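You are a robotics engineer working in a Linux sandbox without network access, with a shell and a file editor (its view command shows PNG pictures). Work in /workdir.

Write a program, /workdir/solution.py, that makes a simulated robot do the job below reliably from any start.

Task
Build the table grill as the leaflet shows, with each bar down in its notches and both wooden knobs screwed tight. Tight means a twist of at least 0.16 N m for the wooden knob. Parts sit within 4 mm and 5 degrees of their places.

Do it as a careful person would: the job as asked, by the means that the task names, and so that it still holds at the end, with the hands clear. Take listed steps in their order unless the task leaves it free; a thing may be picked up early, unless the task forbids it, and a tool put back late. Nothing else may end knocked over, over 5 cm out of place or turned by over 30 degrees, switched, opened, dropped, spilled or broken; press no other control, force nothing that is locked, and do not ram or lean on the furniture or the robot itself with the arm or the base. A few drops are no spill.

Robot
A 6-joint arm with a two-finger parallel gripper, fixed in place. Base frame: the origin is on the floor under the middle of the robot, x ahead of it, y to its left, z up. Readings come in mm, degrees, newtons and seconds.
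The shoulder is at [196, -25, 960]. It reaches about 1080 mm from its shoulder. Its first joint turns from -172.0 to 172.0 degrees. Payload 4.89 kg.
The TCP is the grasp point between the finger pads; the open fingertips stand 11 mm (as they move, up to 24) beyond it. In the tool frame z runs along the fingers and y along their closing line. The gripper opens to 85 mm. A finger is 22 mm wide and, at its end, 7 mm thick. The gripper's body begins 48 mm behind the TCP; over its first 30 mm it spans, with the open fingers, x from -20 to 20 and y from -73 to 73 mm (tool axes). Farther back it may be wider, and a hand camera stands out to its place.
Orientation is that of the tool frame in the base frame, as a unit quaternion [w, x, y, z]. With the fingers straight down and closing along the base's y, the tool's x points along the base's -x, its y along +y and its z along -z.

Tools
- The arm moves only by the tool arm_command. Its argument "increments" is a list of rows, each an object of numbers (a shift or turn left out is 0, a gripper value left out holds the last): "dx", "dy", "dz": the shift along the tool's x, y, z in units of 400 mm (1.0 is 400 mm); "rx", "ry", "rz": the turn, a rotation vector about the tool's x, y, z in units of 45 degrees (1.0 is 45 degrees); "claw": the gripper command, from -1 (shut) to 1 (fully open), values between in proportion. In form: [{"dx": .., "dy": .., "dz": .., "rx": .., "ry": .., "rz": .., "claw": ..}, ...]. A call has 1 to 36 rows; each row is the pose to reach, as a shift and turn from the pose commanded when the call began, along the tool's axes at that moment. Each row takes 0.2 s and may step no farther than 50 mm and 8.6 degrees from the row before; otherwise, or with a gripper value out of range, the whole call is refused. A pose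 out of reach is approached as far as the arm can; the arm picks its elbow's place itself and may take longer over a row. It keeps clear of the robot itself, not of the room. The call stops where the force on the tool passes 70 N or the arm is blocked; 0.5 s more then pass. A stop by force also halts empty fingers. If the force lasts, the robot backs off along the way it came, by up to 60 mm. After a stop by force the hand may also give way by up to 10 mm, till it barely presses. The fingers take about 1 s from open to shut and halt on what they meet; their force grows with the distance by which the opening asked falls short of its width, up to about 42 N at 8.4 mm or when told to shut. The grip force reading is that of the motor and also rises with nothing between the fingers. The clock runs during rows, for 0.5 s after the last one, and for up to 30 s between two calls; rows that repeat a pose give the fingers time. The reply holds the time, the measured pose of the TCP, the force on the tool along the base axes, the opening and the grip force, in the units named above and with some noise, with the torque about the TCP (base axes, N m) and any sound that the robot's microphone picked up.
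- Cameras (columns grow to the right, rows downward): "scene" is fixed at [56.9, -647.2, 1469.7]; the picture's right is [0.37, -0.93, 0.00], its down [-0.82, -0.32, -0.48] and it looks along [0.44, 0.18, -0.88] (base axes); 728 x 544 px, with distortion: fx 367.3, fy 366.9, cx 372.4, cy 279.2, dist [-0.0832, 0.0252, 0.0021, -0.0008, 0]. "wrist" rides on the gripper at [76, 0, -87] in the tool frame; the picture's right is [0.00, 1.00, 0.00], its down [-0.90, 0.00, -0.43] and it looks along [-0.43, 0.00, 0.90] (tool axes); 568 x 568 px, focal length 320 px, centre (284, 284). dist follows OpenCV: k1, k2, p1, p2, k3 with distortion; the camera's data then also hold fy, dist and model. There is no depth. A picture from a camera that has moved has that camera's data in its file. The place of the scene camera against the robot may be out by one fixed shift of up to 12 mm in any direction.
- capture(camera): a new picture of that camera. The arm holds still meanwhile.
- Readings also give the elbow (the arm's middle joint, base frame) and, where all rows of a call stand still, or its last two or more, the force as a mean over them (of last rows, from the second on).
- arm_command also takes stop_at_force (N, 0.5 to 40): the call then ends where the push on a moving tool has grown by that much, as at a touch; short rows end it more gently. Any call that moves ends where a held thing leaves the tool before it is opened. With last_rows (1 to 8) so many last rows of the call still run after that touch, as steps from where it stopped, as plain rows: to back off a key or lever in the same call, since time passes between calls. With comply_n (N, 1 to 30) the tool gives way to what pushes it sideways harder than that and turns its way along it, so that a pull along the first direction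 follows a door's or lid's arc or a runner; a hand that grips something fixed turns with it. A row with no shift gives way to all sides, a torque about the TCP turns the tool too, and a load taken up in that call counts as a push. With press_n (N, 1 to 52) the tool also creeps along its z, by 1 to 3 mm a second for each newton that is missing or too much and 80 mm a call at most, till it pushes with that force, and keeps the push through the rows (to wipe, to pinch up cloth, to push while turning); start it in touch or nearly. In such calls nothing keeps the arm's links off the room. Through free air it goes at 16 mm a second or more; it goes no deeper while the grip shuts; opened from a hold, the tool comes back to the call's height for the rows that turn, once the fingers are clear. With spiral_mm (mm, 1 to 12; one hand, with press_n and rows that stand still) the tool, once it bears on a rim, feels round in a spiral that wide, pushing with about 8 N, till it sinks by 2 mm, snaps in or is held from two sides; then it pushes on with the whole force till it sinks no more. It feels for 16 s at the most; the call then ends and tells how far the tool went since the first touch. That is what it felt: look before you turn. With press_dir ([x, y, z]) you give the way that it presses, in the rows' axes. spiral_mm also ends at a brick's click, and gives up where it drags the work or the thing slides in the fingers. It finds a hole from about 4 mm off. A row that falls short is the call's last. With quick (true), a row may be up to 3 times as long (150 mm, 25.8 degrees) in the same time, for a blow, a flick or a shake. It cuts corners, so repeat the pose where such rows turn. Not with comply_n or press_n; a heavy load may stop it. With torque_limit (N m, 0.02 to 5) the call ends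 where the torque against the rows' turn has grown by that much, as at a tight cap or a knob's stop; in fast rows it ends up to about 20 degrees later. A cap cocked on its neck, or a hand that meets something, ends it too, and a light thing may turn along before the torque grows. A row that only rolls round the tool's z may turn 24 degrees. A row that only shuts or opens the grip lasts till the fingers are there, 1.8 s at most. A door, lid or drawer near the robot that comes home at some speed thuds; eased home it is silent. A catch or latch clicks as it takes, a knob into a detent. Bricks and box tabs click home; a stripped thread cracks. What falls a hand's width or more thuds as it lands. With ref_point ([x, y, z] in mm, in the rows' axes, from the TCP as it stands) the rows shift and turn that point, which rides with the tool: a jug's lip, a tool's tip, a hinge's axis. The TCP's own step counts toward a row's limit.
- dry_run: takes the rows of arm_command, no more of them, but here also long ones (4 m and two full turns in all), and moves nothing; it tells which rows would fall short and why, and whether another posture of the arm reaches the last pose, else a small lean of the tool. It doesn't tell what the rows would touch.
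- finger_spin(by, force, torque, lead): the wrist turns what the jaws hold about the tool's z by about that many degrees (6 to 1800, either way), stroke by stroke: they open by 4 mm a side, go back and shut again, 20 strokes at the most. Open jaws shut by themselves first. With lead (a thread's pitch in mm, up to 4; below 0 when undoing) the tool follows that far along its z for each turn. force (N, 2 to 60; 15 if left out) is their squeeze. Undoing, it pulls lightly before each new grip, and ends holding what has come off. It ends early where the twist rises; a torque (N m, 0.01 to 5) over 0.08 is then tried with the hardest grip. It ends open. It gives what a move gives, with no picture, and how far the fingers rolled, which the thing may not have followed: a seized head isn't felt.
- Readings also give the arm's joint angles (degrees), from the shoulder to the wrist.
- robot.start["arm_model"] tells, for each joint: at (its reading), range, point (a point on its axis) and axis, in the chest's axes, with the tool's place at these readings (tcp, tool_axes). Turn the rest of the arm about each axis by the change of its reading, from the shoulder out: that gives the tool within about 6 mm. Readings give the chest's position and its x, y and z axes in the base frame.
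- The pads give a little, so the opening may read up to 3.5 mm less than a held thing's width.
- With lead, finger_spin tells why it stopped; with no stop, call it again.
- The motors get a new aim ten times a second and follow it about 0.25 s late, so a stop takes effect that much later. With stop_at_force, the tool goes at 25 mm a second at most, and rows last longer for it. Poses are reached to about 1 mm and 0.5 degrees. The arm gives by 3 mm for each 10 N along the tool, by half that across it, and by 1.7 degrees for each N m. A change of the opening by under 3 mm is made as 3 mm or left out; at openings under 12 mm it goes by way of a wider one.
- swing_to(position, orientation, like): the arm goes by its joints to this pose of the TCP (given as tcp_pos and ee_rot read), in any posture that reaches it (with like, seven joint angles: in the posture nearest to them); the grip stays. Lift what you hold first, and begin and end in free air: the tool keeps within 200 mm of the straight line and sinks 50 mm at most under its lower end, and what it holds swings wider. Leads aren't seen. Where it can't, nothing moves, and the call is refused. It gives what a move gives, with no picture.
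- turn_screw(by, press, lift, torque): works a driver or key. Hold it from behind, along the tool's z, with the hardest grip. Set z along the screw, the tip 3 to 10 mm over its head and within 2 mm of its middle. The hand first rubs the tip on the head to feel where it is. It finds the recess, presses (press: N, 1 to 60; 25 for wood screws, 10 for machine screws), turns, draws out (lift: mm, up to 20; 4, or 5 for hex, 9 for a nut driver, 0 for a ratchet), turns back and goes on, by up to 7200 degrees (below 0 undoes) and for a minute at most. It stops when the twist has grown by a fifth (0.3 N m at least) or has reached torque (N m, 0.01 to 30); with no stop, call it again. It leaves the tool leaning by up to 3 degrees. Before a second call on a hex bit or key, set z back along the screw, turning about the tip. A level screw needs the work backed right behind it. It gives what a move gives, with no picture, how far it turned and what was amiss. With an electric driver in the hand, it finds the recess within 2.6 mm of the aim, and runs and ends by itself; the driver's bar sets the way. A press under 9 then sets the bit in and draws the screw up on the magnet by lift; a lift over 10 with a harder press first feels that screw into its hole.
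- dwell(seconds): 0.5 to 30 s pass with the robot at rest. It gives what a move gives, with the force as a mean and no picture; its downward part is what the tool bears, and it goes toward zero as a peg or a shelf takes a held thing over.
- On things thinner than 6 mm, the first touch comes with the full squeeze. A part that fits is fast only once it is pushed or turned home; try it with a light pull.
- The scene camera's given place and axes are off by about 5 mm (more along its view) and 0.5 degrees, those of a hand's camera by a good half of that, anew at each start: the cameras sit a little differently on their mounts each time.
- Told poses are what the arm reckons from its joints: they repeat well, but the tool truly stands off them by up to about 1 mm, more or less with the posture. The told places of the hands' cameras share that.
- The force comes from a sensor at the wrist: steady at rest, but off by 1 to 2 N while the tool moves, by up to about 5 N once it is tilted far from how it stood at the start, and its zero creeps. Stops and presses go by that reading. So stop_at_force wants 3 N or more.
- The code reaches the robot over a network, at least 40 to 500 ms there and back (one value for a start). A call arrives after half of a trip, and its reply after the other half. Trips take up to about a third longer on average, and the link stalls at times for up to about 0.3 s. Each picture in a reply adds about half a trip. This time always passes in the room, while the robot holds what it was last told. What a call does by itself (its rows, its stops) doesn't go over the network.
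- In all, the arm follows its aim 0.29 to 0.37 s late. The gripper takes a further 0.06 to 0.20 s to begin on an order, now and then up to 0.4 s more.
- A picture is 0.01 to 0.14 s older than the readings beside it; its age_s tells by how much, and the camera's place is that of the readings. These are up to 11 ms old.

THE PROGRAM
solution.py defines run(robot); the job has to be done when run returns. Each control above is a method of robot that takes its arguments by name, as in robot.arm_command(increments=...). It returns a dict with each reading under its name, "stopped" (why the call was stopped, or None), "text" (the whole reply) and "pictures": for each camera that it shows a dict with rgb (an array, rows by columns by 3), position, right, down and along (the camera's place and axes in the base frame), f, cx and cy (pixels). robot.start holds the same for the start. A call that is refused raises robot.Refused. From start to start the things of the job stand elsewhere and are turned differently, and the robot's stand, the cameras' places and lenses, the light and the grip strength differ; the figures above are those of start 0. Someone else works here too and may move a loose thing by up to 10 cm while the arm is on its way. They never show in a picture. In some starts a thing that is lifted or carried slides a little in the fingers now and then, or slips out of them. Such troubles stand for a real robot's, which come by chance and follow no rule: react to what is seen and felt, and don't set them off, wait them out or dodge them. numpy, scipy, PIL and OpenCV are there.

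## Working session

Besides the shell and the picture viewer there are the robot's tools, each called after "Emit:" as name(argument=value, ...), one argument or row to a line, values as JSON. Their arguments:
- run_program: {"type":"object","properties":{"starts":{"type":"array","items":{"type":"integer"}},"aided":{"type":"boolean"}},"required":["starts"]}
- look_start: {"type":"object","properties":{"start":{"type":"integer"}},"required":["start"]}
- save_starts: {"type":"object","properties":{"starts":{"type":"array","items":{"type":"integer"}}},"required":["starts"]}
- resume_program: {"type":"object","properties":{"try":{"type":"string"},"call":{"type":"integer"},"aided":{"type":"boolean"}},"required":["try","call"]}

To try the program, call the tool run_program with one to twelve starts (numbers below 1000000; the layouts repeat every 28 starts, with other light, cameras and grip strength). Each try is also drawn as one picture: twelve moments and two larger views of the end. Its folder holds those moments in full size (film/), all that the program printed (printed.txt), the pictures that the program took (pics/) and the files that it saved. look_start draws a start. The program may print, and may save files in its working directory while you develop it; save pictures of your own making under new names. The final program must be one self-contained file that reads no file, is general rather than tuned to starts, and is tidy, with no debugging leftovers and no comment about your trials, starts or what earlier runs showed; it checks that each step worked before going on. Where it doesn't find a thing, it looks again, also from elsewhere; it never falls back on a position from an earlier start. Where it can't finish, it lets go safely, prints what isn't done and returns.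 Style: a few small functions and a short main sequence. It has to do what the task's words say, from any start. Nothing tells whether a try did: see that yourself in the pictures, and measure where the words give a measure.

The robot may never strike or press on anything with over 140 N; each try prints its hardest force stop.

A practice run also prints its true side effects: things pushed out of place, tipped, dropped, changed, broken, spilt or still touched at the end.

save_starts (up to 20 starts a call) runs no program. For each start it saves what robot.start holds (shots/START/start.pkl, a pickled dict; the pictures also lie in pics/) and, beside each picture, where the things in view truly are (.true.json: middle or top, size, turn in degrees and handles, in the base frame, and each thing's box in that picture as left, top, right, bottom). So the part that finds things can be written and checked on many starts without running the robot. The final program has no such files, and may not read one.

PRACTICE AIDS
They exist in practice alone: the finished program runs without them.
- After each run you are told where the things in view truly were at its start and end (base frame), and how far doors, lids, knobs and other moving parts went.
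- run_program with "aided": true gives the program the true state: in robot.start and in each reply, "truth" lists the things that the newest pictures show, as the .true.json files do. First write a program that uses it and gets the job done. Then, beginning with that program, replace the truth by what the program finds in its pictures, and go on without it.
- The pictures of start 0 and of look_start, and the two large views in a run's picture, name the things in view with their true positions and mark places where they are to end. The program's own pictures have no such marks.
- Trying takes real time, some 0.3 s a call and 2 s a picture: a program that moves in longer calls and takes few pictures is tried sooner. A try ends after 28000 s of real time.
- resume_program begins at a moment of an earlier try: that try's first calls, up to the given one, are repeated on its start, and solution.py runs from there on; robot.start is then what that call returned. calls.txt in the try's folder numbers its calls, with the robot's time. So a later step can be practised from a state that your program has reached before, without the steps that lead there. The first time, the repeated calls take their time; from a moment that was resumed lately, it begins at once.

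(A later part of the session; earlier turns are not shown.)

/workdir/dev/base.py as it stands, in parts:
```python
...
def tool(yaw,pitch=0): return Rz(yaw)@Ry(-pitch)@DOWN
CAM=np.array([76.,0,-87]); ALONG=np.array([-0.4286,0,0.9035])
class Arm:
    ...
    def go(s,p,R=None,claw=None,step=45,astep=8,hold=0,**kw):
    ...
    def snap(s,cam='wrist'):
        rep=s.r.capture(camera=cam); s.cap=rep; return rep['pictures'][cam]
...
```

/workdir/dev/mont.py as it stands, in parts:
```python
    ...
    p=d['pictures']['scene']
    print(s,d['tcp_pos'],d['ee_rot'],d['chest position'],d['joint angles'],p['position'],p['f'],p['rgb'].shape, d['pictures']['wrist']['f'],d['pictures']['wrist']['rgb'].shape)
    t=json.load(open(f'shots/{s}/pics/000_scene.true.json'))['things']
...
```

View /workdir/dev/t.png

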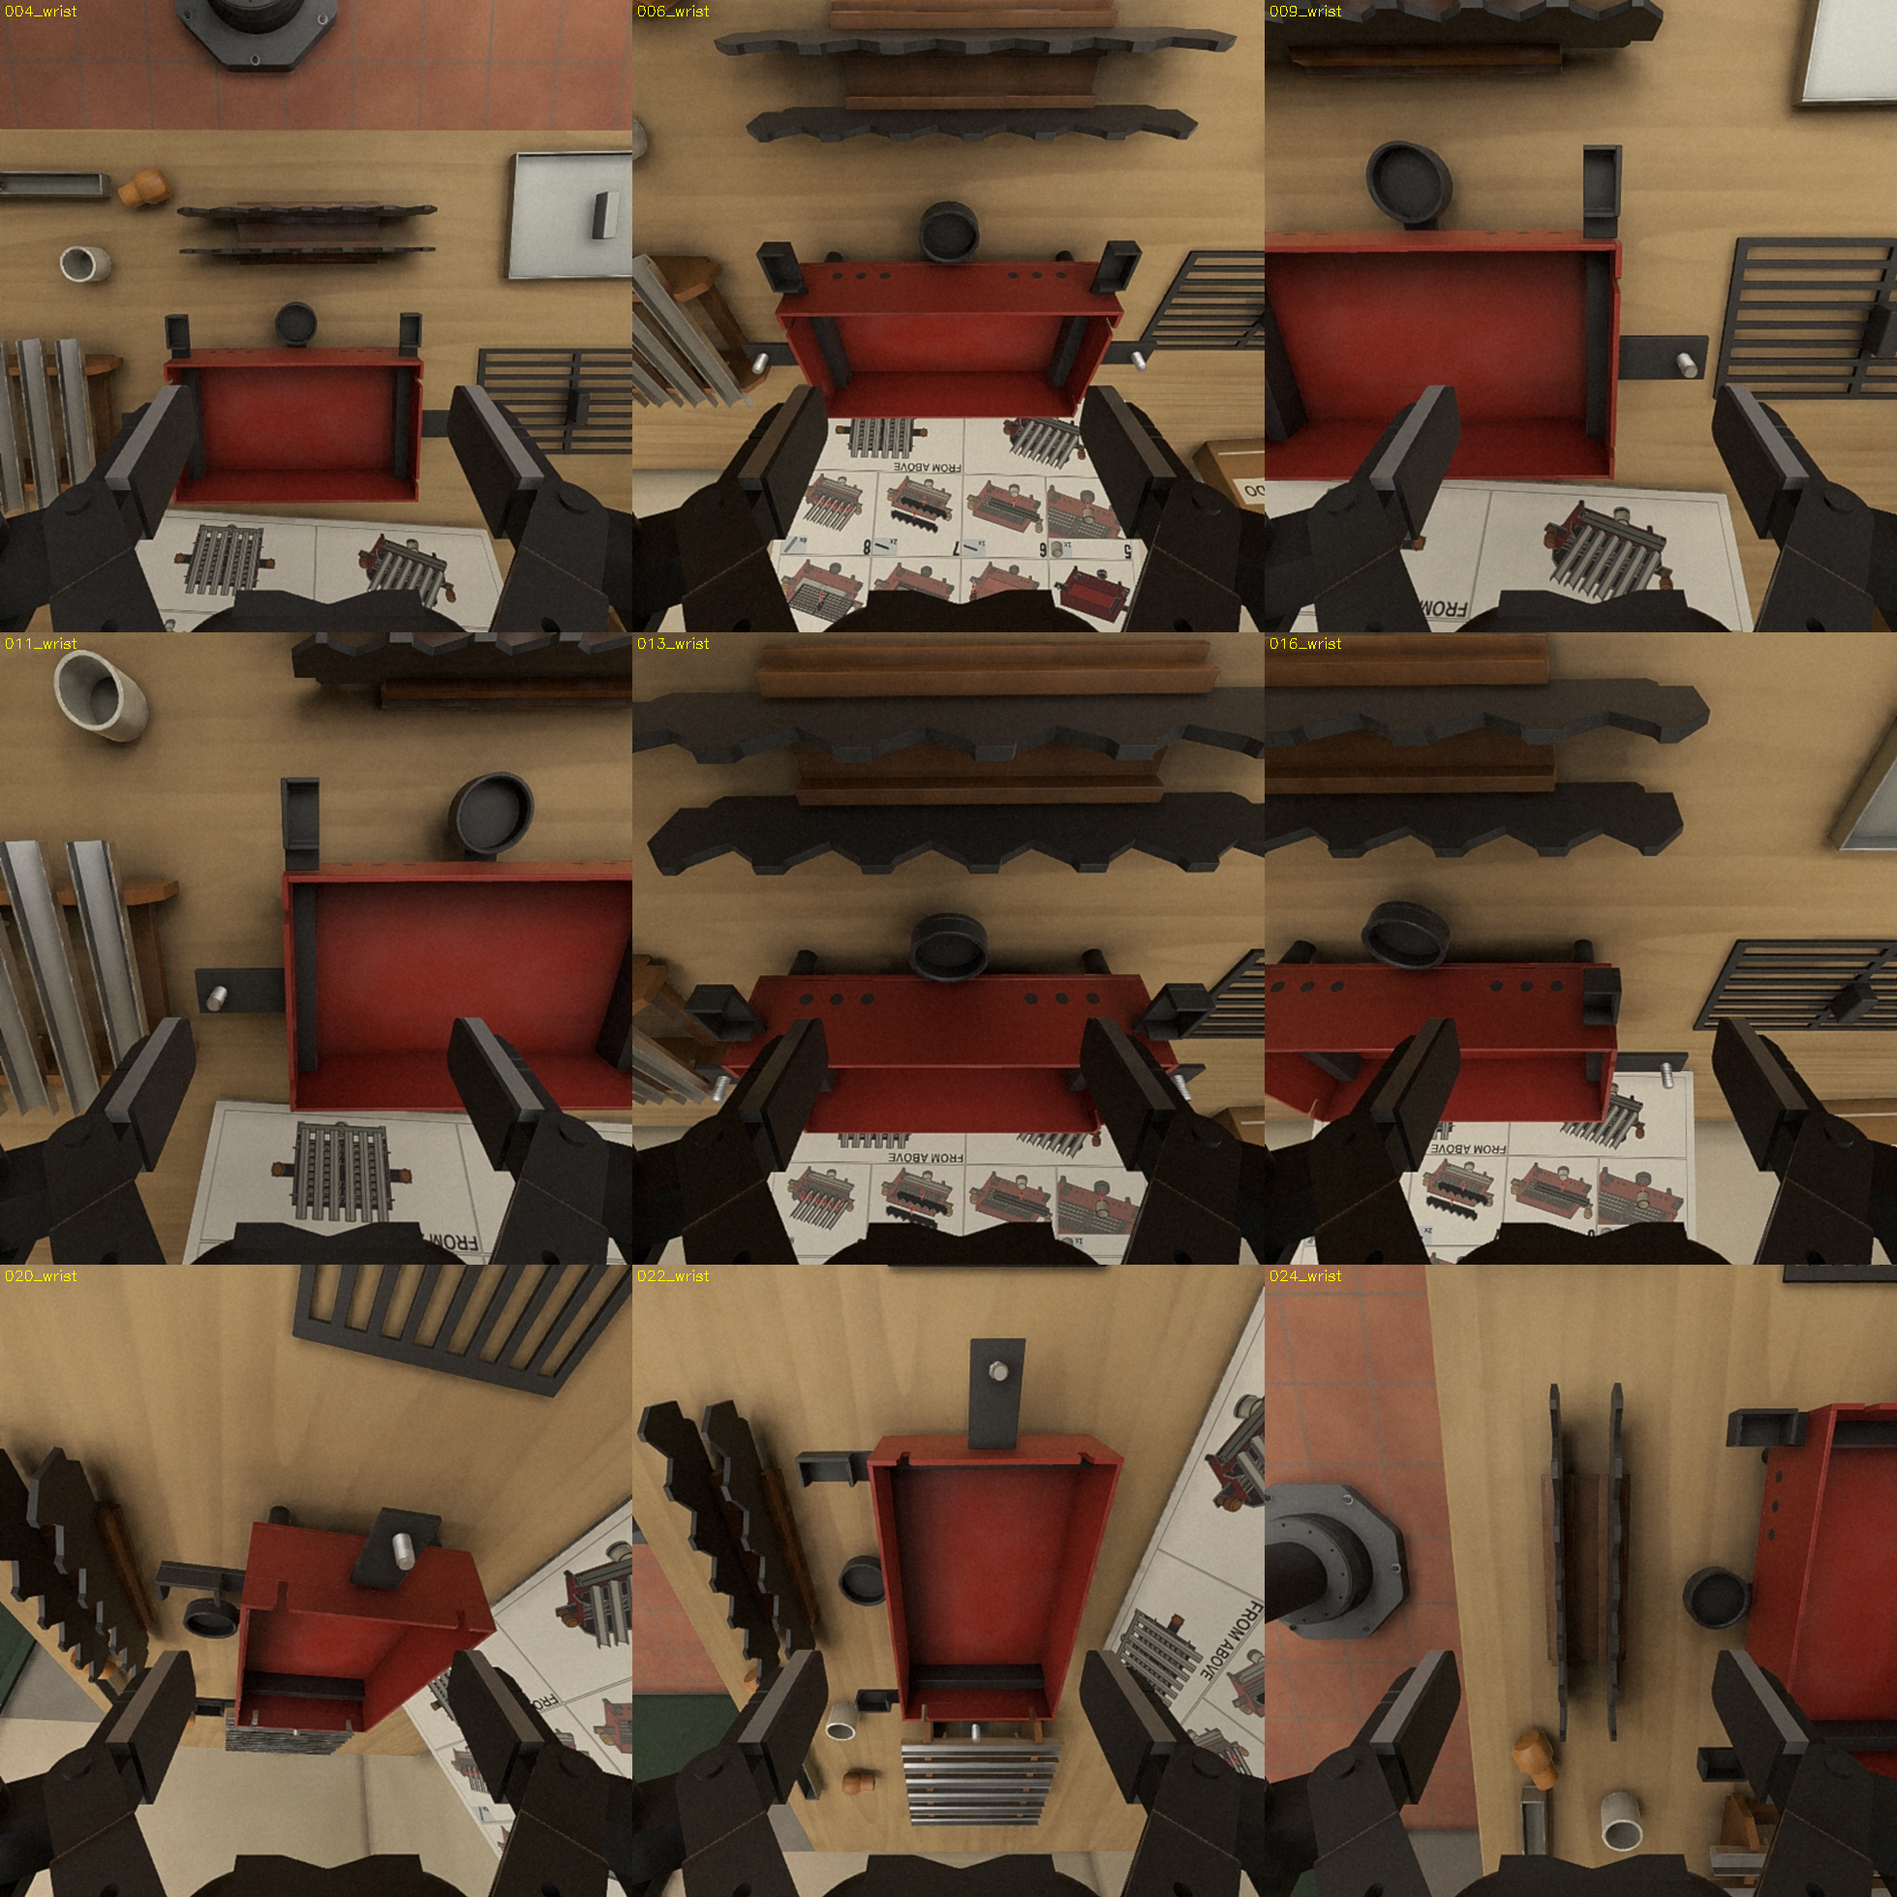

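View /workdir/dev/t2.png

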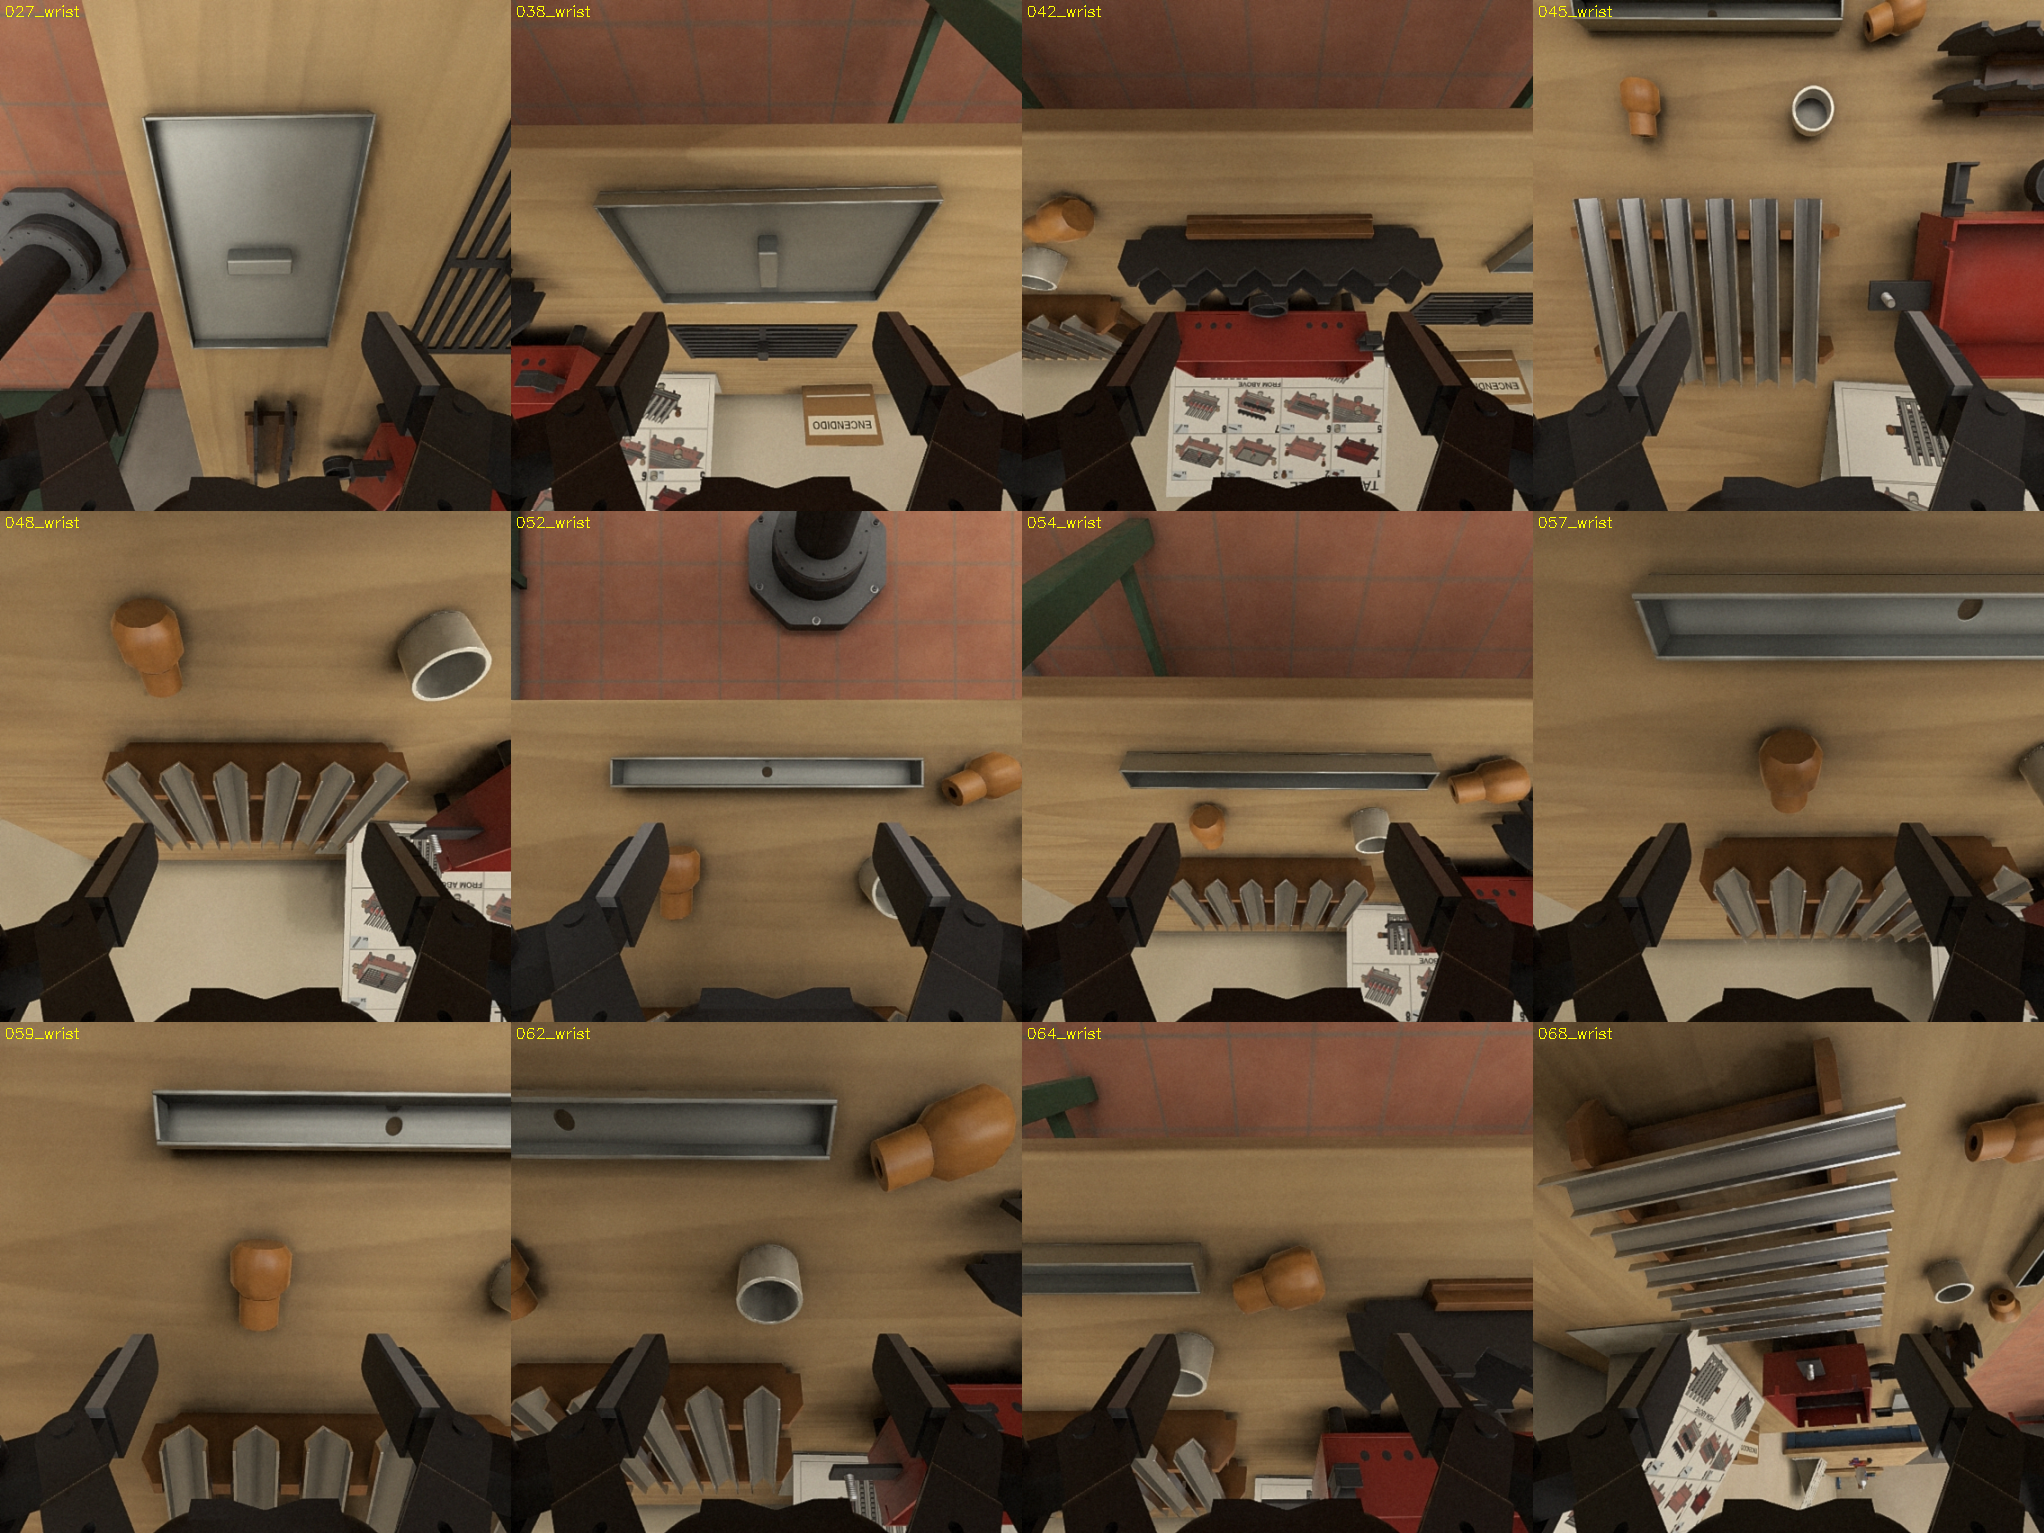

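```bash
cd /workdir; cat > dev/vis.py <<'E'
import numpy as np, cv2, json, glob
def load(path):
    path=path[:-4] if path.endswith('.png') else path
    d=json.load(open(path+'.json'))
    for k in('position','right','down','along'): d[k]=np.array(d[k],float)
    d['rgb']=cv2.imread(path+'.png')[:,:,::-1].copy(); d['name']=path
    return d
def proj(c,P):
    q=(np.asarray(P,float)-c['position'])@np.array([c['right'],c['down'],c['along']]).T
    return q[...,:2]/q[...,2:]*c['f']+[c['cx'],c['cy']]
def plane(c,o,u,v,ur,vr,res=0.2,grid=10,gamma=0.6):
    U,V=np.meshgrid(np.arange(ur[0],ur[1],res),np.arange(vr[1],vr[0],-res))
    P=np.array(o)+U[...,None]*np.array(u)+V[...,None]*np.array(v)
    m=proj(c,P).astype(np.float32)
    im=cv2.remap(c['rgb'][:,:,::-1].copy(),m[...,0]-.5,m[...,1]-.5,cv2.INTER_CUBIC)
    im=(255*(im/255.)**gamma).astype(np.uint8)
    ov=im.copy()
    for a in np.arange(np.ceil(ur[0]/grid)*grid,ur[1],grid):
        x=int(round((a-ur[0])/res)); cv2.line(ov,(x,0),(x,im.shape[0]),(255,255,0),1)
    for a in np.arange(np.ceil(vr[0]/grid)*grid,vr[1],grid):
        y=int(round((vr[1]-a)/res)); cv2.line(ov,(0,y),(im.shape[1],y),(255,255,0),1)
    im=cv2.addWeighted(im,.75,ov,.25,0)
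    for a in np.arange(np.ceil(ur[0]/grid)*grid,ur[1],grid):
        x=int(round((a-ur[0])/res)); cv2.putText(im,'%d'%a,(x+1,10),0,.35,(0,255,255),1)
    for a in np.arange(np.ceil(vr[0]/grid)*grid,vr[1],grid):
        y=int(round((vr[1]-a)/res)); cv2.putText(im,'%d'%a,(0,y-1),0,.35,(0,255,255),1)
    return im
def stack(ims,cols):
    h=max(i.shape[0] for i in ims);w=max(i.shape[1] for i in ims)
    ims=[np.pad(i,((0,h-i.shape[0]+3),(0,w-i.shape[1]+3),(0,0))) for i in ims]
    while len(ims)%cols: ims.append(np.zeros_like(ims[0]))
    return np.vstack([np.hstack(ims[i:i+cols]) for i in range(0,len(ims),cols)])
E
cat > dev/ex1.py <<'E'
def run(robot):
    a=Arm(robot)
    def look(t,d,yaw,tilt):
        R=tool(yaw,tilt-25.38); c=np.array(t,float)-d*(R@ALONG); p=c-R@CAM
        z=max(a.p[2],p[2],900)
        if a.p[2]<z-1: a.go([a.p[0],a.p[1],z])
        a.go([p[0],p[1],z],R)
        a.go(p,R); a.snap()
    a.go([600,100,1000],tool(0))
    fx,fy=752,100
    for yaw in (0,70,-70,150):
        look([fx-20,fy,800],300,yaw,12)
    look([fx-90,fy,790],190,0,10)
    look([fx-90,fy+105,800],160,0,10)
    look([fx-90,fy-105,800],160,0,10)
    look([fx,fy+150,820],160,0,10)
    look([fx,fy-150,820],160,0,10)
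    look([fx-20,fy+120,815],190,-90,60)
    look([fx-20,fy-120,815],190,90,55)
    look([fx-80,fy+100,800],170,-20,55)
    look([fx-80,fy,790],170,0,55)
    look([fx-80,fy,790],200,70,40)
    look([fx,fy+90,800],200,70,40)
    # combs
    look([530,166,785],220,7,62)
    look([530,260,785],160,7,62)
    look([549,168,785],220,7,10)
    look([549,260,785],160,-83,40)
    # bars
    look([755,-221,790],260,0,10)
    look([665,-221,790],170,0,62)
    look([665,-140,790],150,0,62)
    look([700,-300,790],170,0,20)
    look([755,-310,790],220,90,58)
    # gutter, cup, knob
    look([553,-234,760],200,0,10)
    look([553,-150,760],160,0,50)
    look([553,-320,760],160,90,50)
    look([560,-19,765],150,0,10)
    look([560,-19,765],160,60,55)
    look([619,-129,766],150,0,10)
    look([619,-129,766],165,63,50)
    look([619,-129,766],165,-27,50)
    look([619,-129,766],175,-117,50)
    # pan, grate
    look([618,436,760],230,32,10)
    look([618,436,760],180,32,55)
    look([618,436,760],180,-58,55)
    look([834,425,760],240,14,20)
    look([834,425,760],170,14,55)
    look([834,425,760],220,70,45)
    a.go(a.p+[-30,0,80])
E
cat dev/base.py dev/ex1.py > solution.py; python3 - <<'E'
import sys; sys.path.insert(0,'dev')
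from vis import *
r='runs/005_start4/pics/'
a=cv2.imread(r+'011_wrist.png')[30:210,220:450][::-1,::-1]; b=cv2.imread(r+'020_wrist.png')[50:230,80:310][::-1,::-1]
cv2.imwrite('dev/t.png',cv2.resize(np.hstack([a,b]),None,fx=3.5,fy=3.5,interpolation=cv2.INTER_CUBIC))
E
```

```text
(no output)
```

Emit:
run_program(
  starts=[10],
)

```text
start 10: the program ran to its end; ended at 197 s after 151 calls; force stops 0; side effects: none; picture: runs/007_start10/film.png
truly, at the start (base frame, mm): grill firebox middle [731.0, 100.0, 793.0], turned -90.0 degrees; ash pan middle [618.0, 436.0, 759.0], turned 122.0 degrees; coal grate middle [834.0, 425.0, 760.0], turned -76.0 degrees; notched comb middle [530.0, 166.0, 781.0], turned -83.0 degrees; notched comb middle [568.0, 170.0, 781.0], turned -83.0 degrees; grill bar middle [758.0, -126.0, 791.0], turned -92.0 degrees; grill bar middle [757.0, -164.0, 791.0], turned -92.0 degrees; grill bar middle [756.0, -202.0, 791.0], turned -92.0 degrees; grill bar middle [755.0, -240.0, 791.0], turned -92.0 degrees; grill bar middle [753.0, -278.0, 791.0], turned -92.0 degrees; grill bar middle [752.0, -316.0, 791.0], turned -92.0 degrees; drip cup middle [560.0, -19.0, 765.0], turned -170.0 degrees; fat gutter middle [553.0, -234.0, 759.0], turned 87.0 degrees; wooden knob middle [907.0, -313.0, 766.0], turned 136.0 degrees; wooden knob middle [619.0, -129.0, 766.0], turned 63.0 degrees; comb stand middle [549.0, 168.0, 758.0], turned -83.0 degrees
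truly, at the end (base frame, mm): grill firebox middle [731.0, 100.0, 793.0], turned -90.0 degrees; ash pan middle [618.0, 436.0, 759.0], turned 122.0 degrees; coal grate middle [834.0, 425.0, 760.0], turned -76.0 degrees; notched comb middle [530.0, 166.0, 781.0], turned -83.0 degrees; notched comb middle [568.0, 170.0, 781.0], turned -83.0 degrees; grill bar middle [758.0, -126.0, 791.0], turned -92.0 degrees; grill bar middle [757.0, -164.0, 791.0], turned -92.0 degrees; drip cup middle [560.0, -19.0, 765.0], turned -170.0 degrees; fat gutter middle [553.0, -234.0, 759.0], turned 87.0 degrees; wooden knob middle [619.0, -129.0, 766.0], turned 63.0 degrees; comb stand middle [549.0, 168.0, 758.0], turned -83.0 degrees; firelighter box middle [1095.0, 570.0, 805.0], turned -83.0 degrees
 ] rot err 0.24 None [0.5, 0.7, 0.4] 85.1 151.2
go [ 609.4 -147.8  824.6] -> [ 608.6 -148.3  825.2] rot err 0.3 None [-0.5, 0.5, 0.3] 85.1 152.4
go [ 608.6 -148.3  900. ] -> [ 608.6 -148.   899.4] rot err 0.11 None [-0.3, 0.4, -0.4] 85.1 153.8
go [ 600.2 -119.4  900. ] -> [ 600.2 -119.4  900. ] rot err 0.32 None [-0.3, 1.3, -0.7] 85.1 157.0
go [ 600.2 -119.4  824.6] -> [ 600.1 -119.6  825.5] rot err 0.36 None [0.2, 1.1, -0.5] 85.1 158.2
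go [ 600.1 -119.6  900. ] -> [ 599.9 -119.4  899.5] rot err 0.18 None [-0.6, 1.3, -0.4] 85.1 159.6
go [ 632.  -103.4  900. ] -> [ 632.4 -103.5  899.8] rot err 0.19 None [-0.3, 0.2, 0.0] 85.1 162.8
go [ 632.  -103.4  831.1] -> [ 631.8 -103.5  831.3] rot err 0.15 None [0.0, 0.3, 0.3] 85.1 164.0
go [ 631.8 -103.5  900. ] -> [ 631.8 -103.5  900.3] rot err 0.11 None [-0.3, 0.3, 0.0] 85.1 165.4
go [626.7 441.4 900. ] -> [627.5 441.4 900.1] rot err 0.18 None [-0.6, -0.4, -0.3] 85.1 170.0
go [626.7 441.4 882.5] -> [626.5 441.5 882.2] rot err 0.18 None [-0.2, -0.4, 0.3] 85.1 170.9
go [626.5 441.5 900. ] -> [626.3 441.4 900.3] rot err 0.11 None [-0.4, 0.2, -0.4] 85.1 172.1
go [585.5 415.7 900. ] -> [585.5 415.4 900.5] rot err 0.2 None [-0.4, 1.0, -0.9] 85.1 174.2
go [585.5 415.7 825.2] -> [585.9 415.5 824.9] rot err 0.11 None [-0.2, 0.4, -0.5] 85.1 175.4
go [585.9 415.5 900. ] -> [586.  415.7 899.4] rot err 0.0 None [-0.9, 0.4, -0.6] 85.1 176.8
go [597.7 468.5 900. ] -> [597.4 468.1 900.7] rot err 0.13 None [-0.8, 0.6, -0.6] 85.1 180.0
go [597.7 468.5 825.2] -> [597.8 469.2 825.7] rot err 0.08 None [-0.4, 0.8, -0.6] 85.1 181.2
go [597.8 469.2 900. ] -> [597.6 469.  899.7] rot err 0.11 None [-0.2, 0.8, -0.7] 85.1 182.6
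go [819.9 421.5 900. ] -> [820.  421.1 899.1] rot err 0.4 None [-0.2, 0.1, 0.1] 85.1 185.4
go [819.9 421.5 891.8] -> [819.7 422.4 891.9] rot err 0.19 None [-0.6, 0.3, 0.3] 85.1 186.4
go [819.7 422.4 900. ] -> [820.  422.6 900.3] rot err 0.0 None [-0.5, 0.4, -0.1] 85.1 187.5
go [804.7 417.7 900. ] -> [804.6 417.2 899.6] rot err 0.16 None [-0.6, 1.4, -0.6] 85.1 189.3
go [804.7 417.7 819.4] -> [805.1 417.4 819.2] rot err 0.14 None [-0.6, 1.5, -1.1] 85.1 190.5
go [805.1 417.4 900. ] -> [804.9 417.4 900.1] rot err 0.2 None [-0.5, 0.7, -0.4] 85.1 191.9
go [815.3 373.5 900. ] -> [814.9 373.9 900.2] rot err 0.22 None [-0.2, 0.3, -0.4] 85.1 194.3
go [815.3 373.5 859.1] -> [815.1 373.3 859.3] rot err 0.37 None [-0.5, -0.1, -0.2] 85.1 195.3
go [785.1 373.3 939.3] -> [785.6 373.5 939.2] rot err 0.16 None [0.0, 0.2, 0.1] 85.1 196.7
```

View /workdir/dev/t.png

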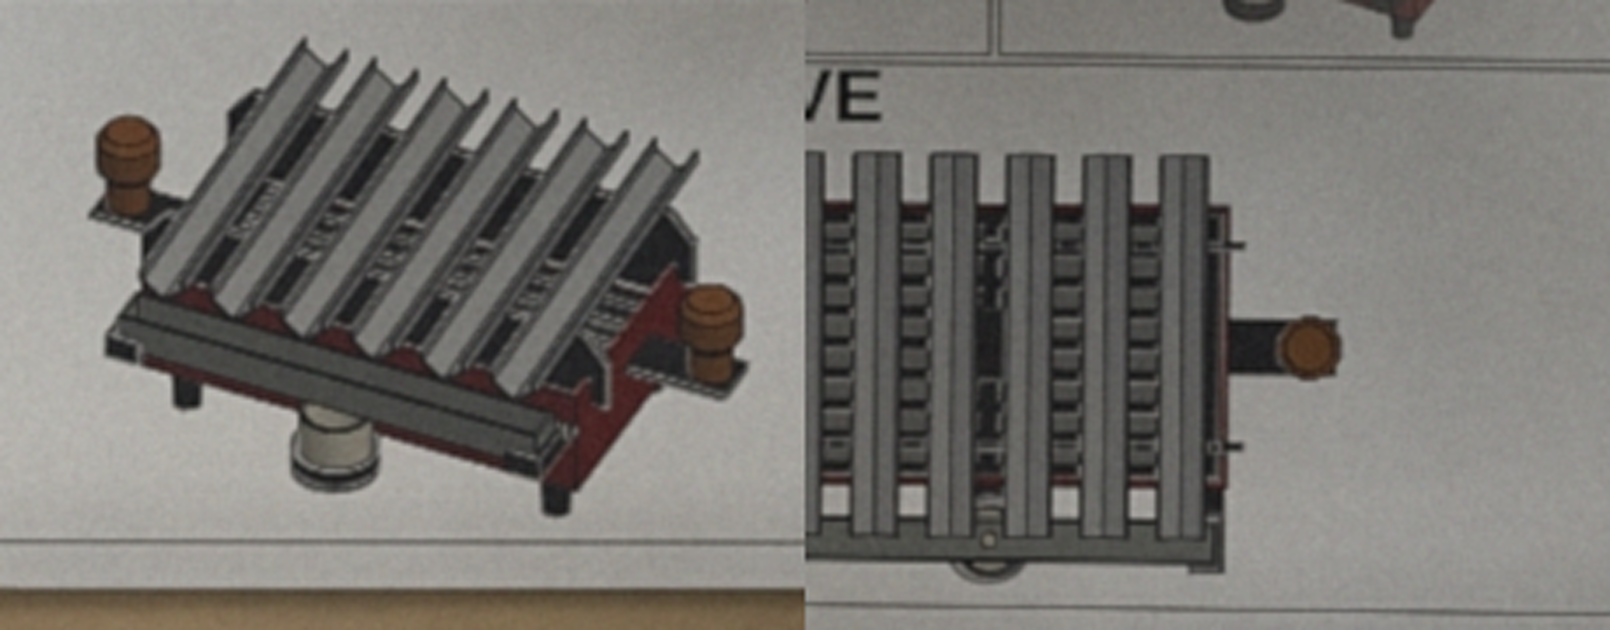

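```bash
cd /workdir; f=($(ls runs/007_start10/pics/*wrist.png)); echo ${f[@]##*/}; python3 - <<'E'
import sys; sys.path.insert(0,'dev')
from vis import *
f=sorted(glob.glob('runs/007_start10/pics/*wrist.png'))
def crop(i,sc=1.25):
    im=cv2.imread(f[i])[:400]; im=(255*(im/255.)**0.6).astype(np.uint8); im=cv2.resize(im,None,fx=sc,fy=sc,interpolation=cv2.INTER_CUBIC); cv2.putText(im,str(i),(4,16),0,.6,(0,255,255),1); return im
cv2.imwrite('dev/t.png',stack([crop(i,1.1) for i in (6,10,11,12,13,14,17,21,22,23,24,19)],3))
E
```

```text
000_wrist.png 004_wrist.png 008_wrist.png 012_wrist.png 016_wrist.png 020_wrist.png 025_wrist.png 029_wrist.png 034_wrist.png 039_wrist.png 044_wrist.png 049_wrist.png 053_wrist.png 057_wrist.png 062_wrist.png 067_wrist.png 072_wrist.png 076_wrist.png 081_wrist.png 086_wrist.png 091_wrist.png 094_wrist.png 099_wrist.png 104_wrist.png 109_wrist.png 113_wrist.png 118_wrist.png 123_wrist.png 128_wrist.png 132_wrist.png 137_wrist.png 141_wrist.png 146_wrist.png 151_wrist.png 155_wrist.png 160_wrist.png 165_wrist.png 169_wrist.png 173_wrist.png 178_wrist.png
```

View /workdir/dev/t.png

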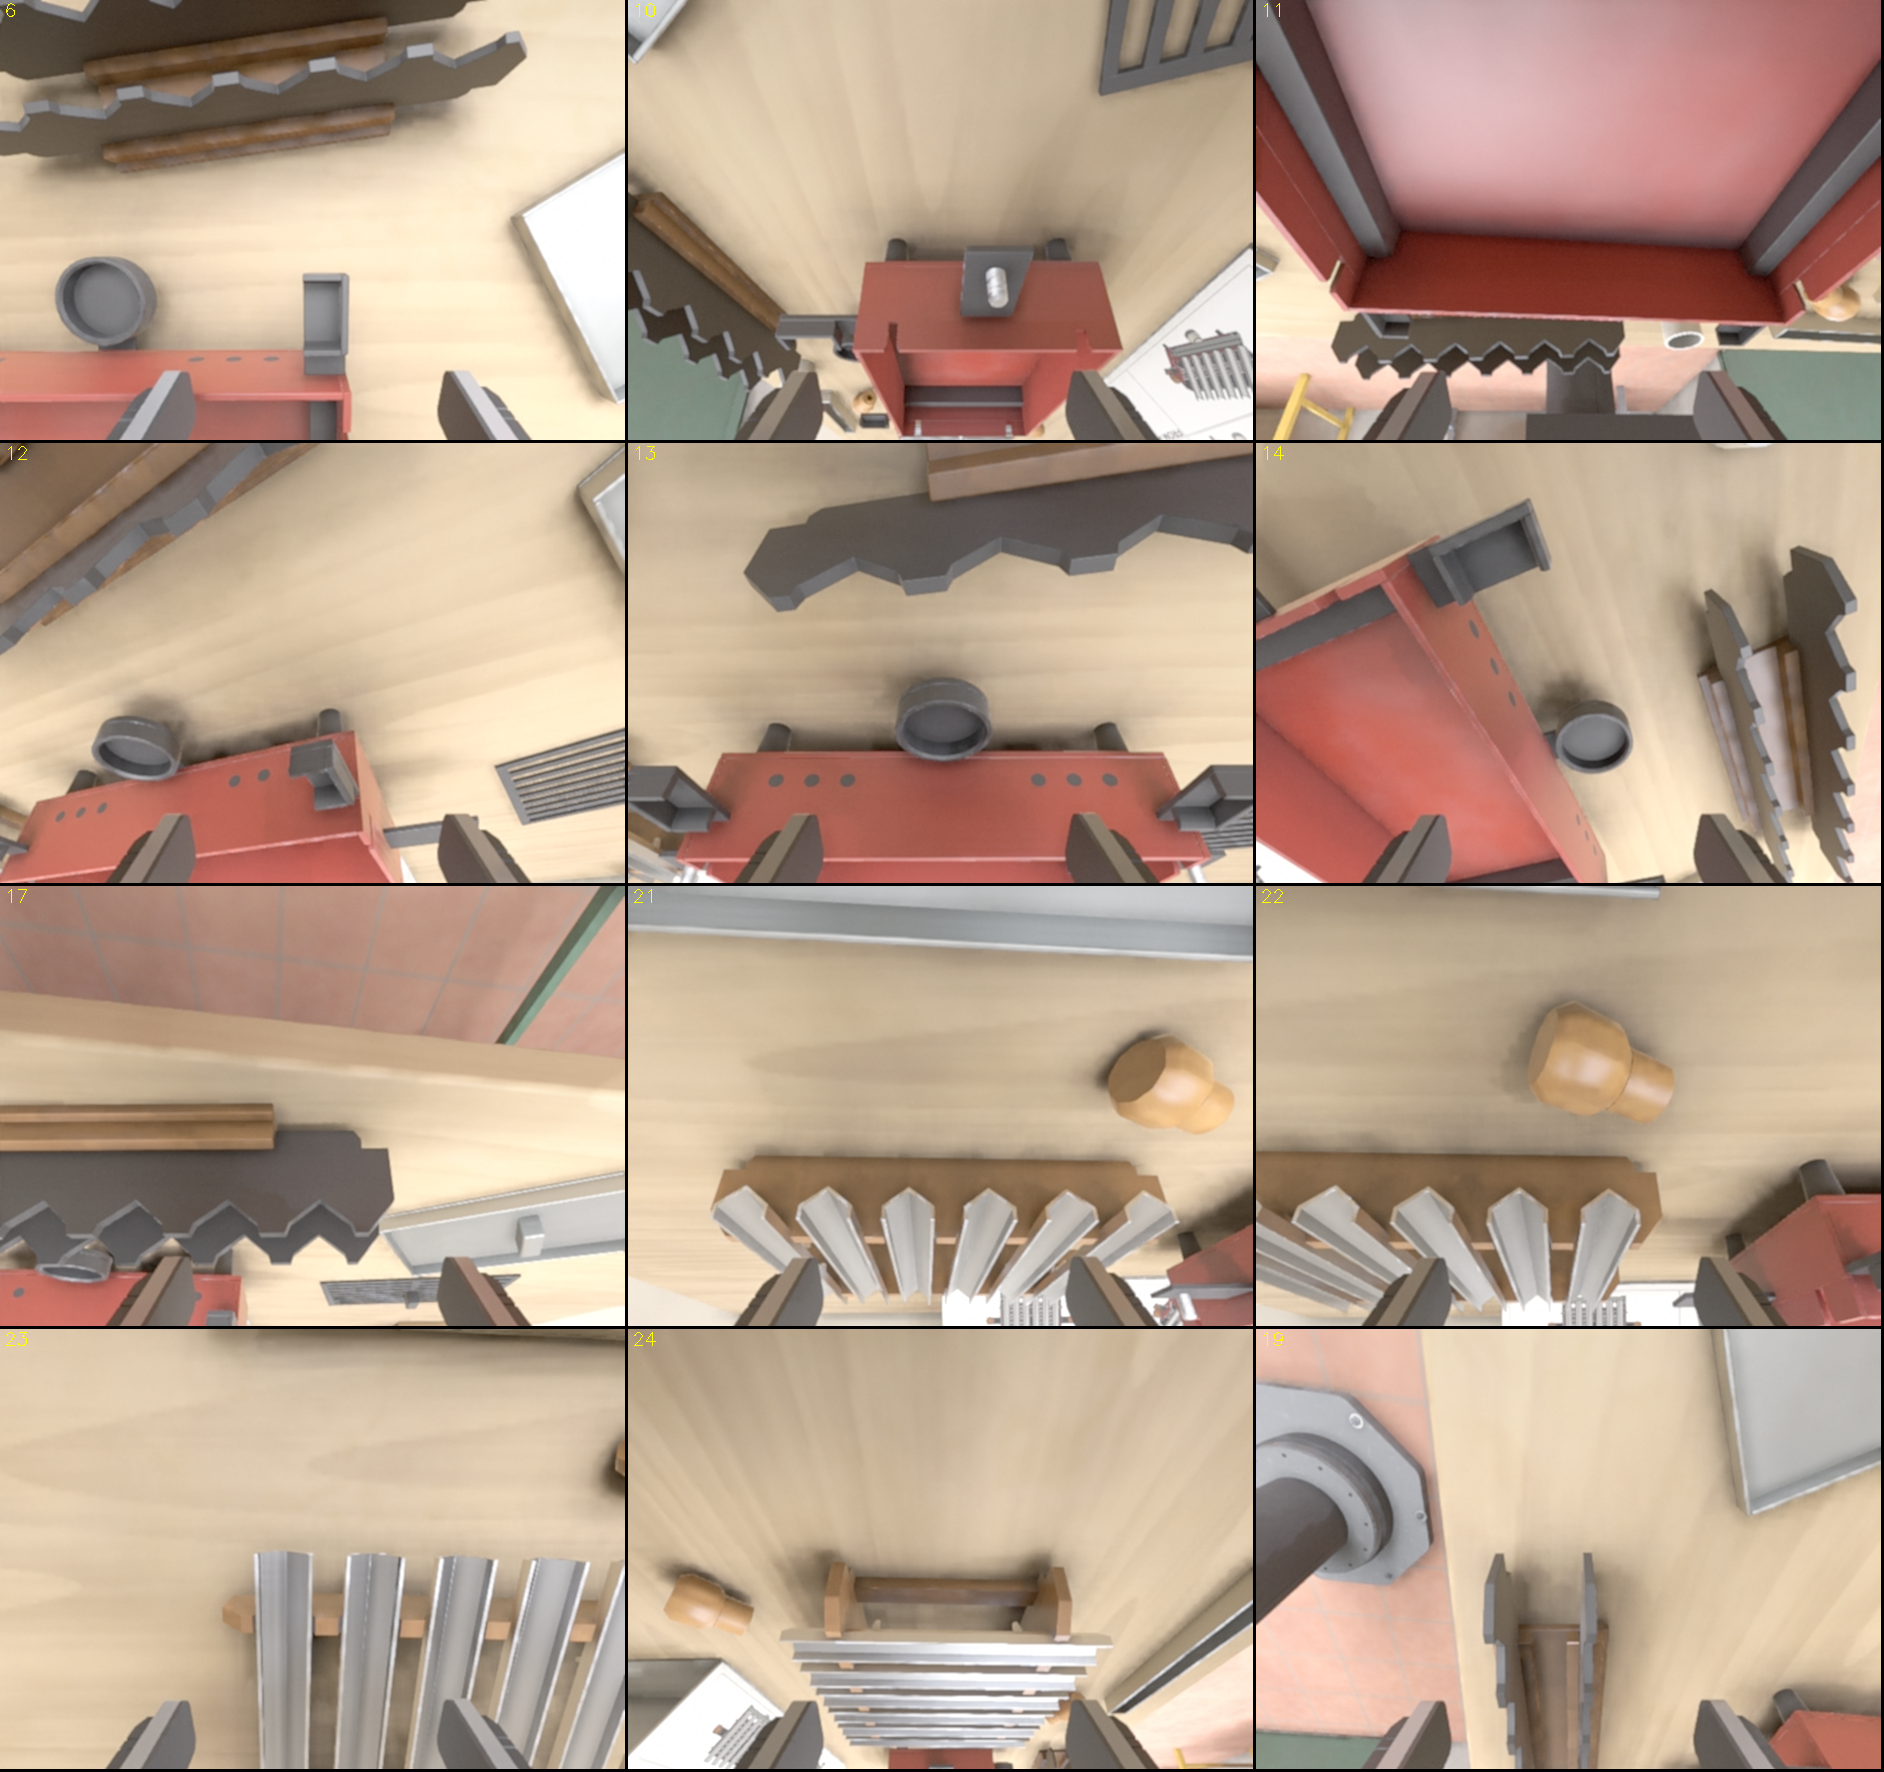

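```bash
cd /workdir; python3 - <<'E'
import sys; sys.path.insert(0,'dev')
from vis import *
f=sorted(glob.glob('runs/007_start10/pics/*wrist.png')); C=[load(x) for x in f]
o=np.array([755.5,100,750.]); X=np.array([0,-1.,0]);Y=np.array([1.,0,0]);Z=np.array([0,0,1.])
ims=[plane(C[1],o+86*Z,X,Y,(-180,0),(-130,80),0.33,gamma=.8),
     plane(C[10],o-118*X,Y,Z,(-125,85),(-10,110),0.33,gamma=.8),
     plane(C[13],o-70*Y,X,Z,(-135,45),(-10,110),0.33,gamma=.8),
     plane(C[6],o+70*Z,X,Y,(-135,-85),(-125,-55),0.12,5),
     plane(C[5],o+24*Z,X,Y,(-35,35),(-130,-60),0.12,5),
     plane(C[8],o+62*Z,X,Y,(-180,-105),(-35,35),0.12,5),
     ]
cv2.imwrite('dev/t.png',stack(ims,3))
E
```

```text
(no output)
```

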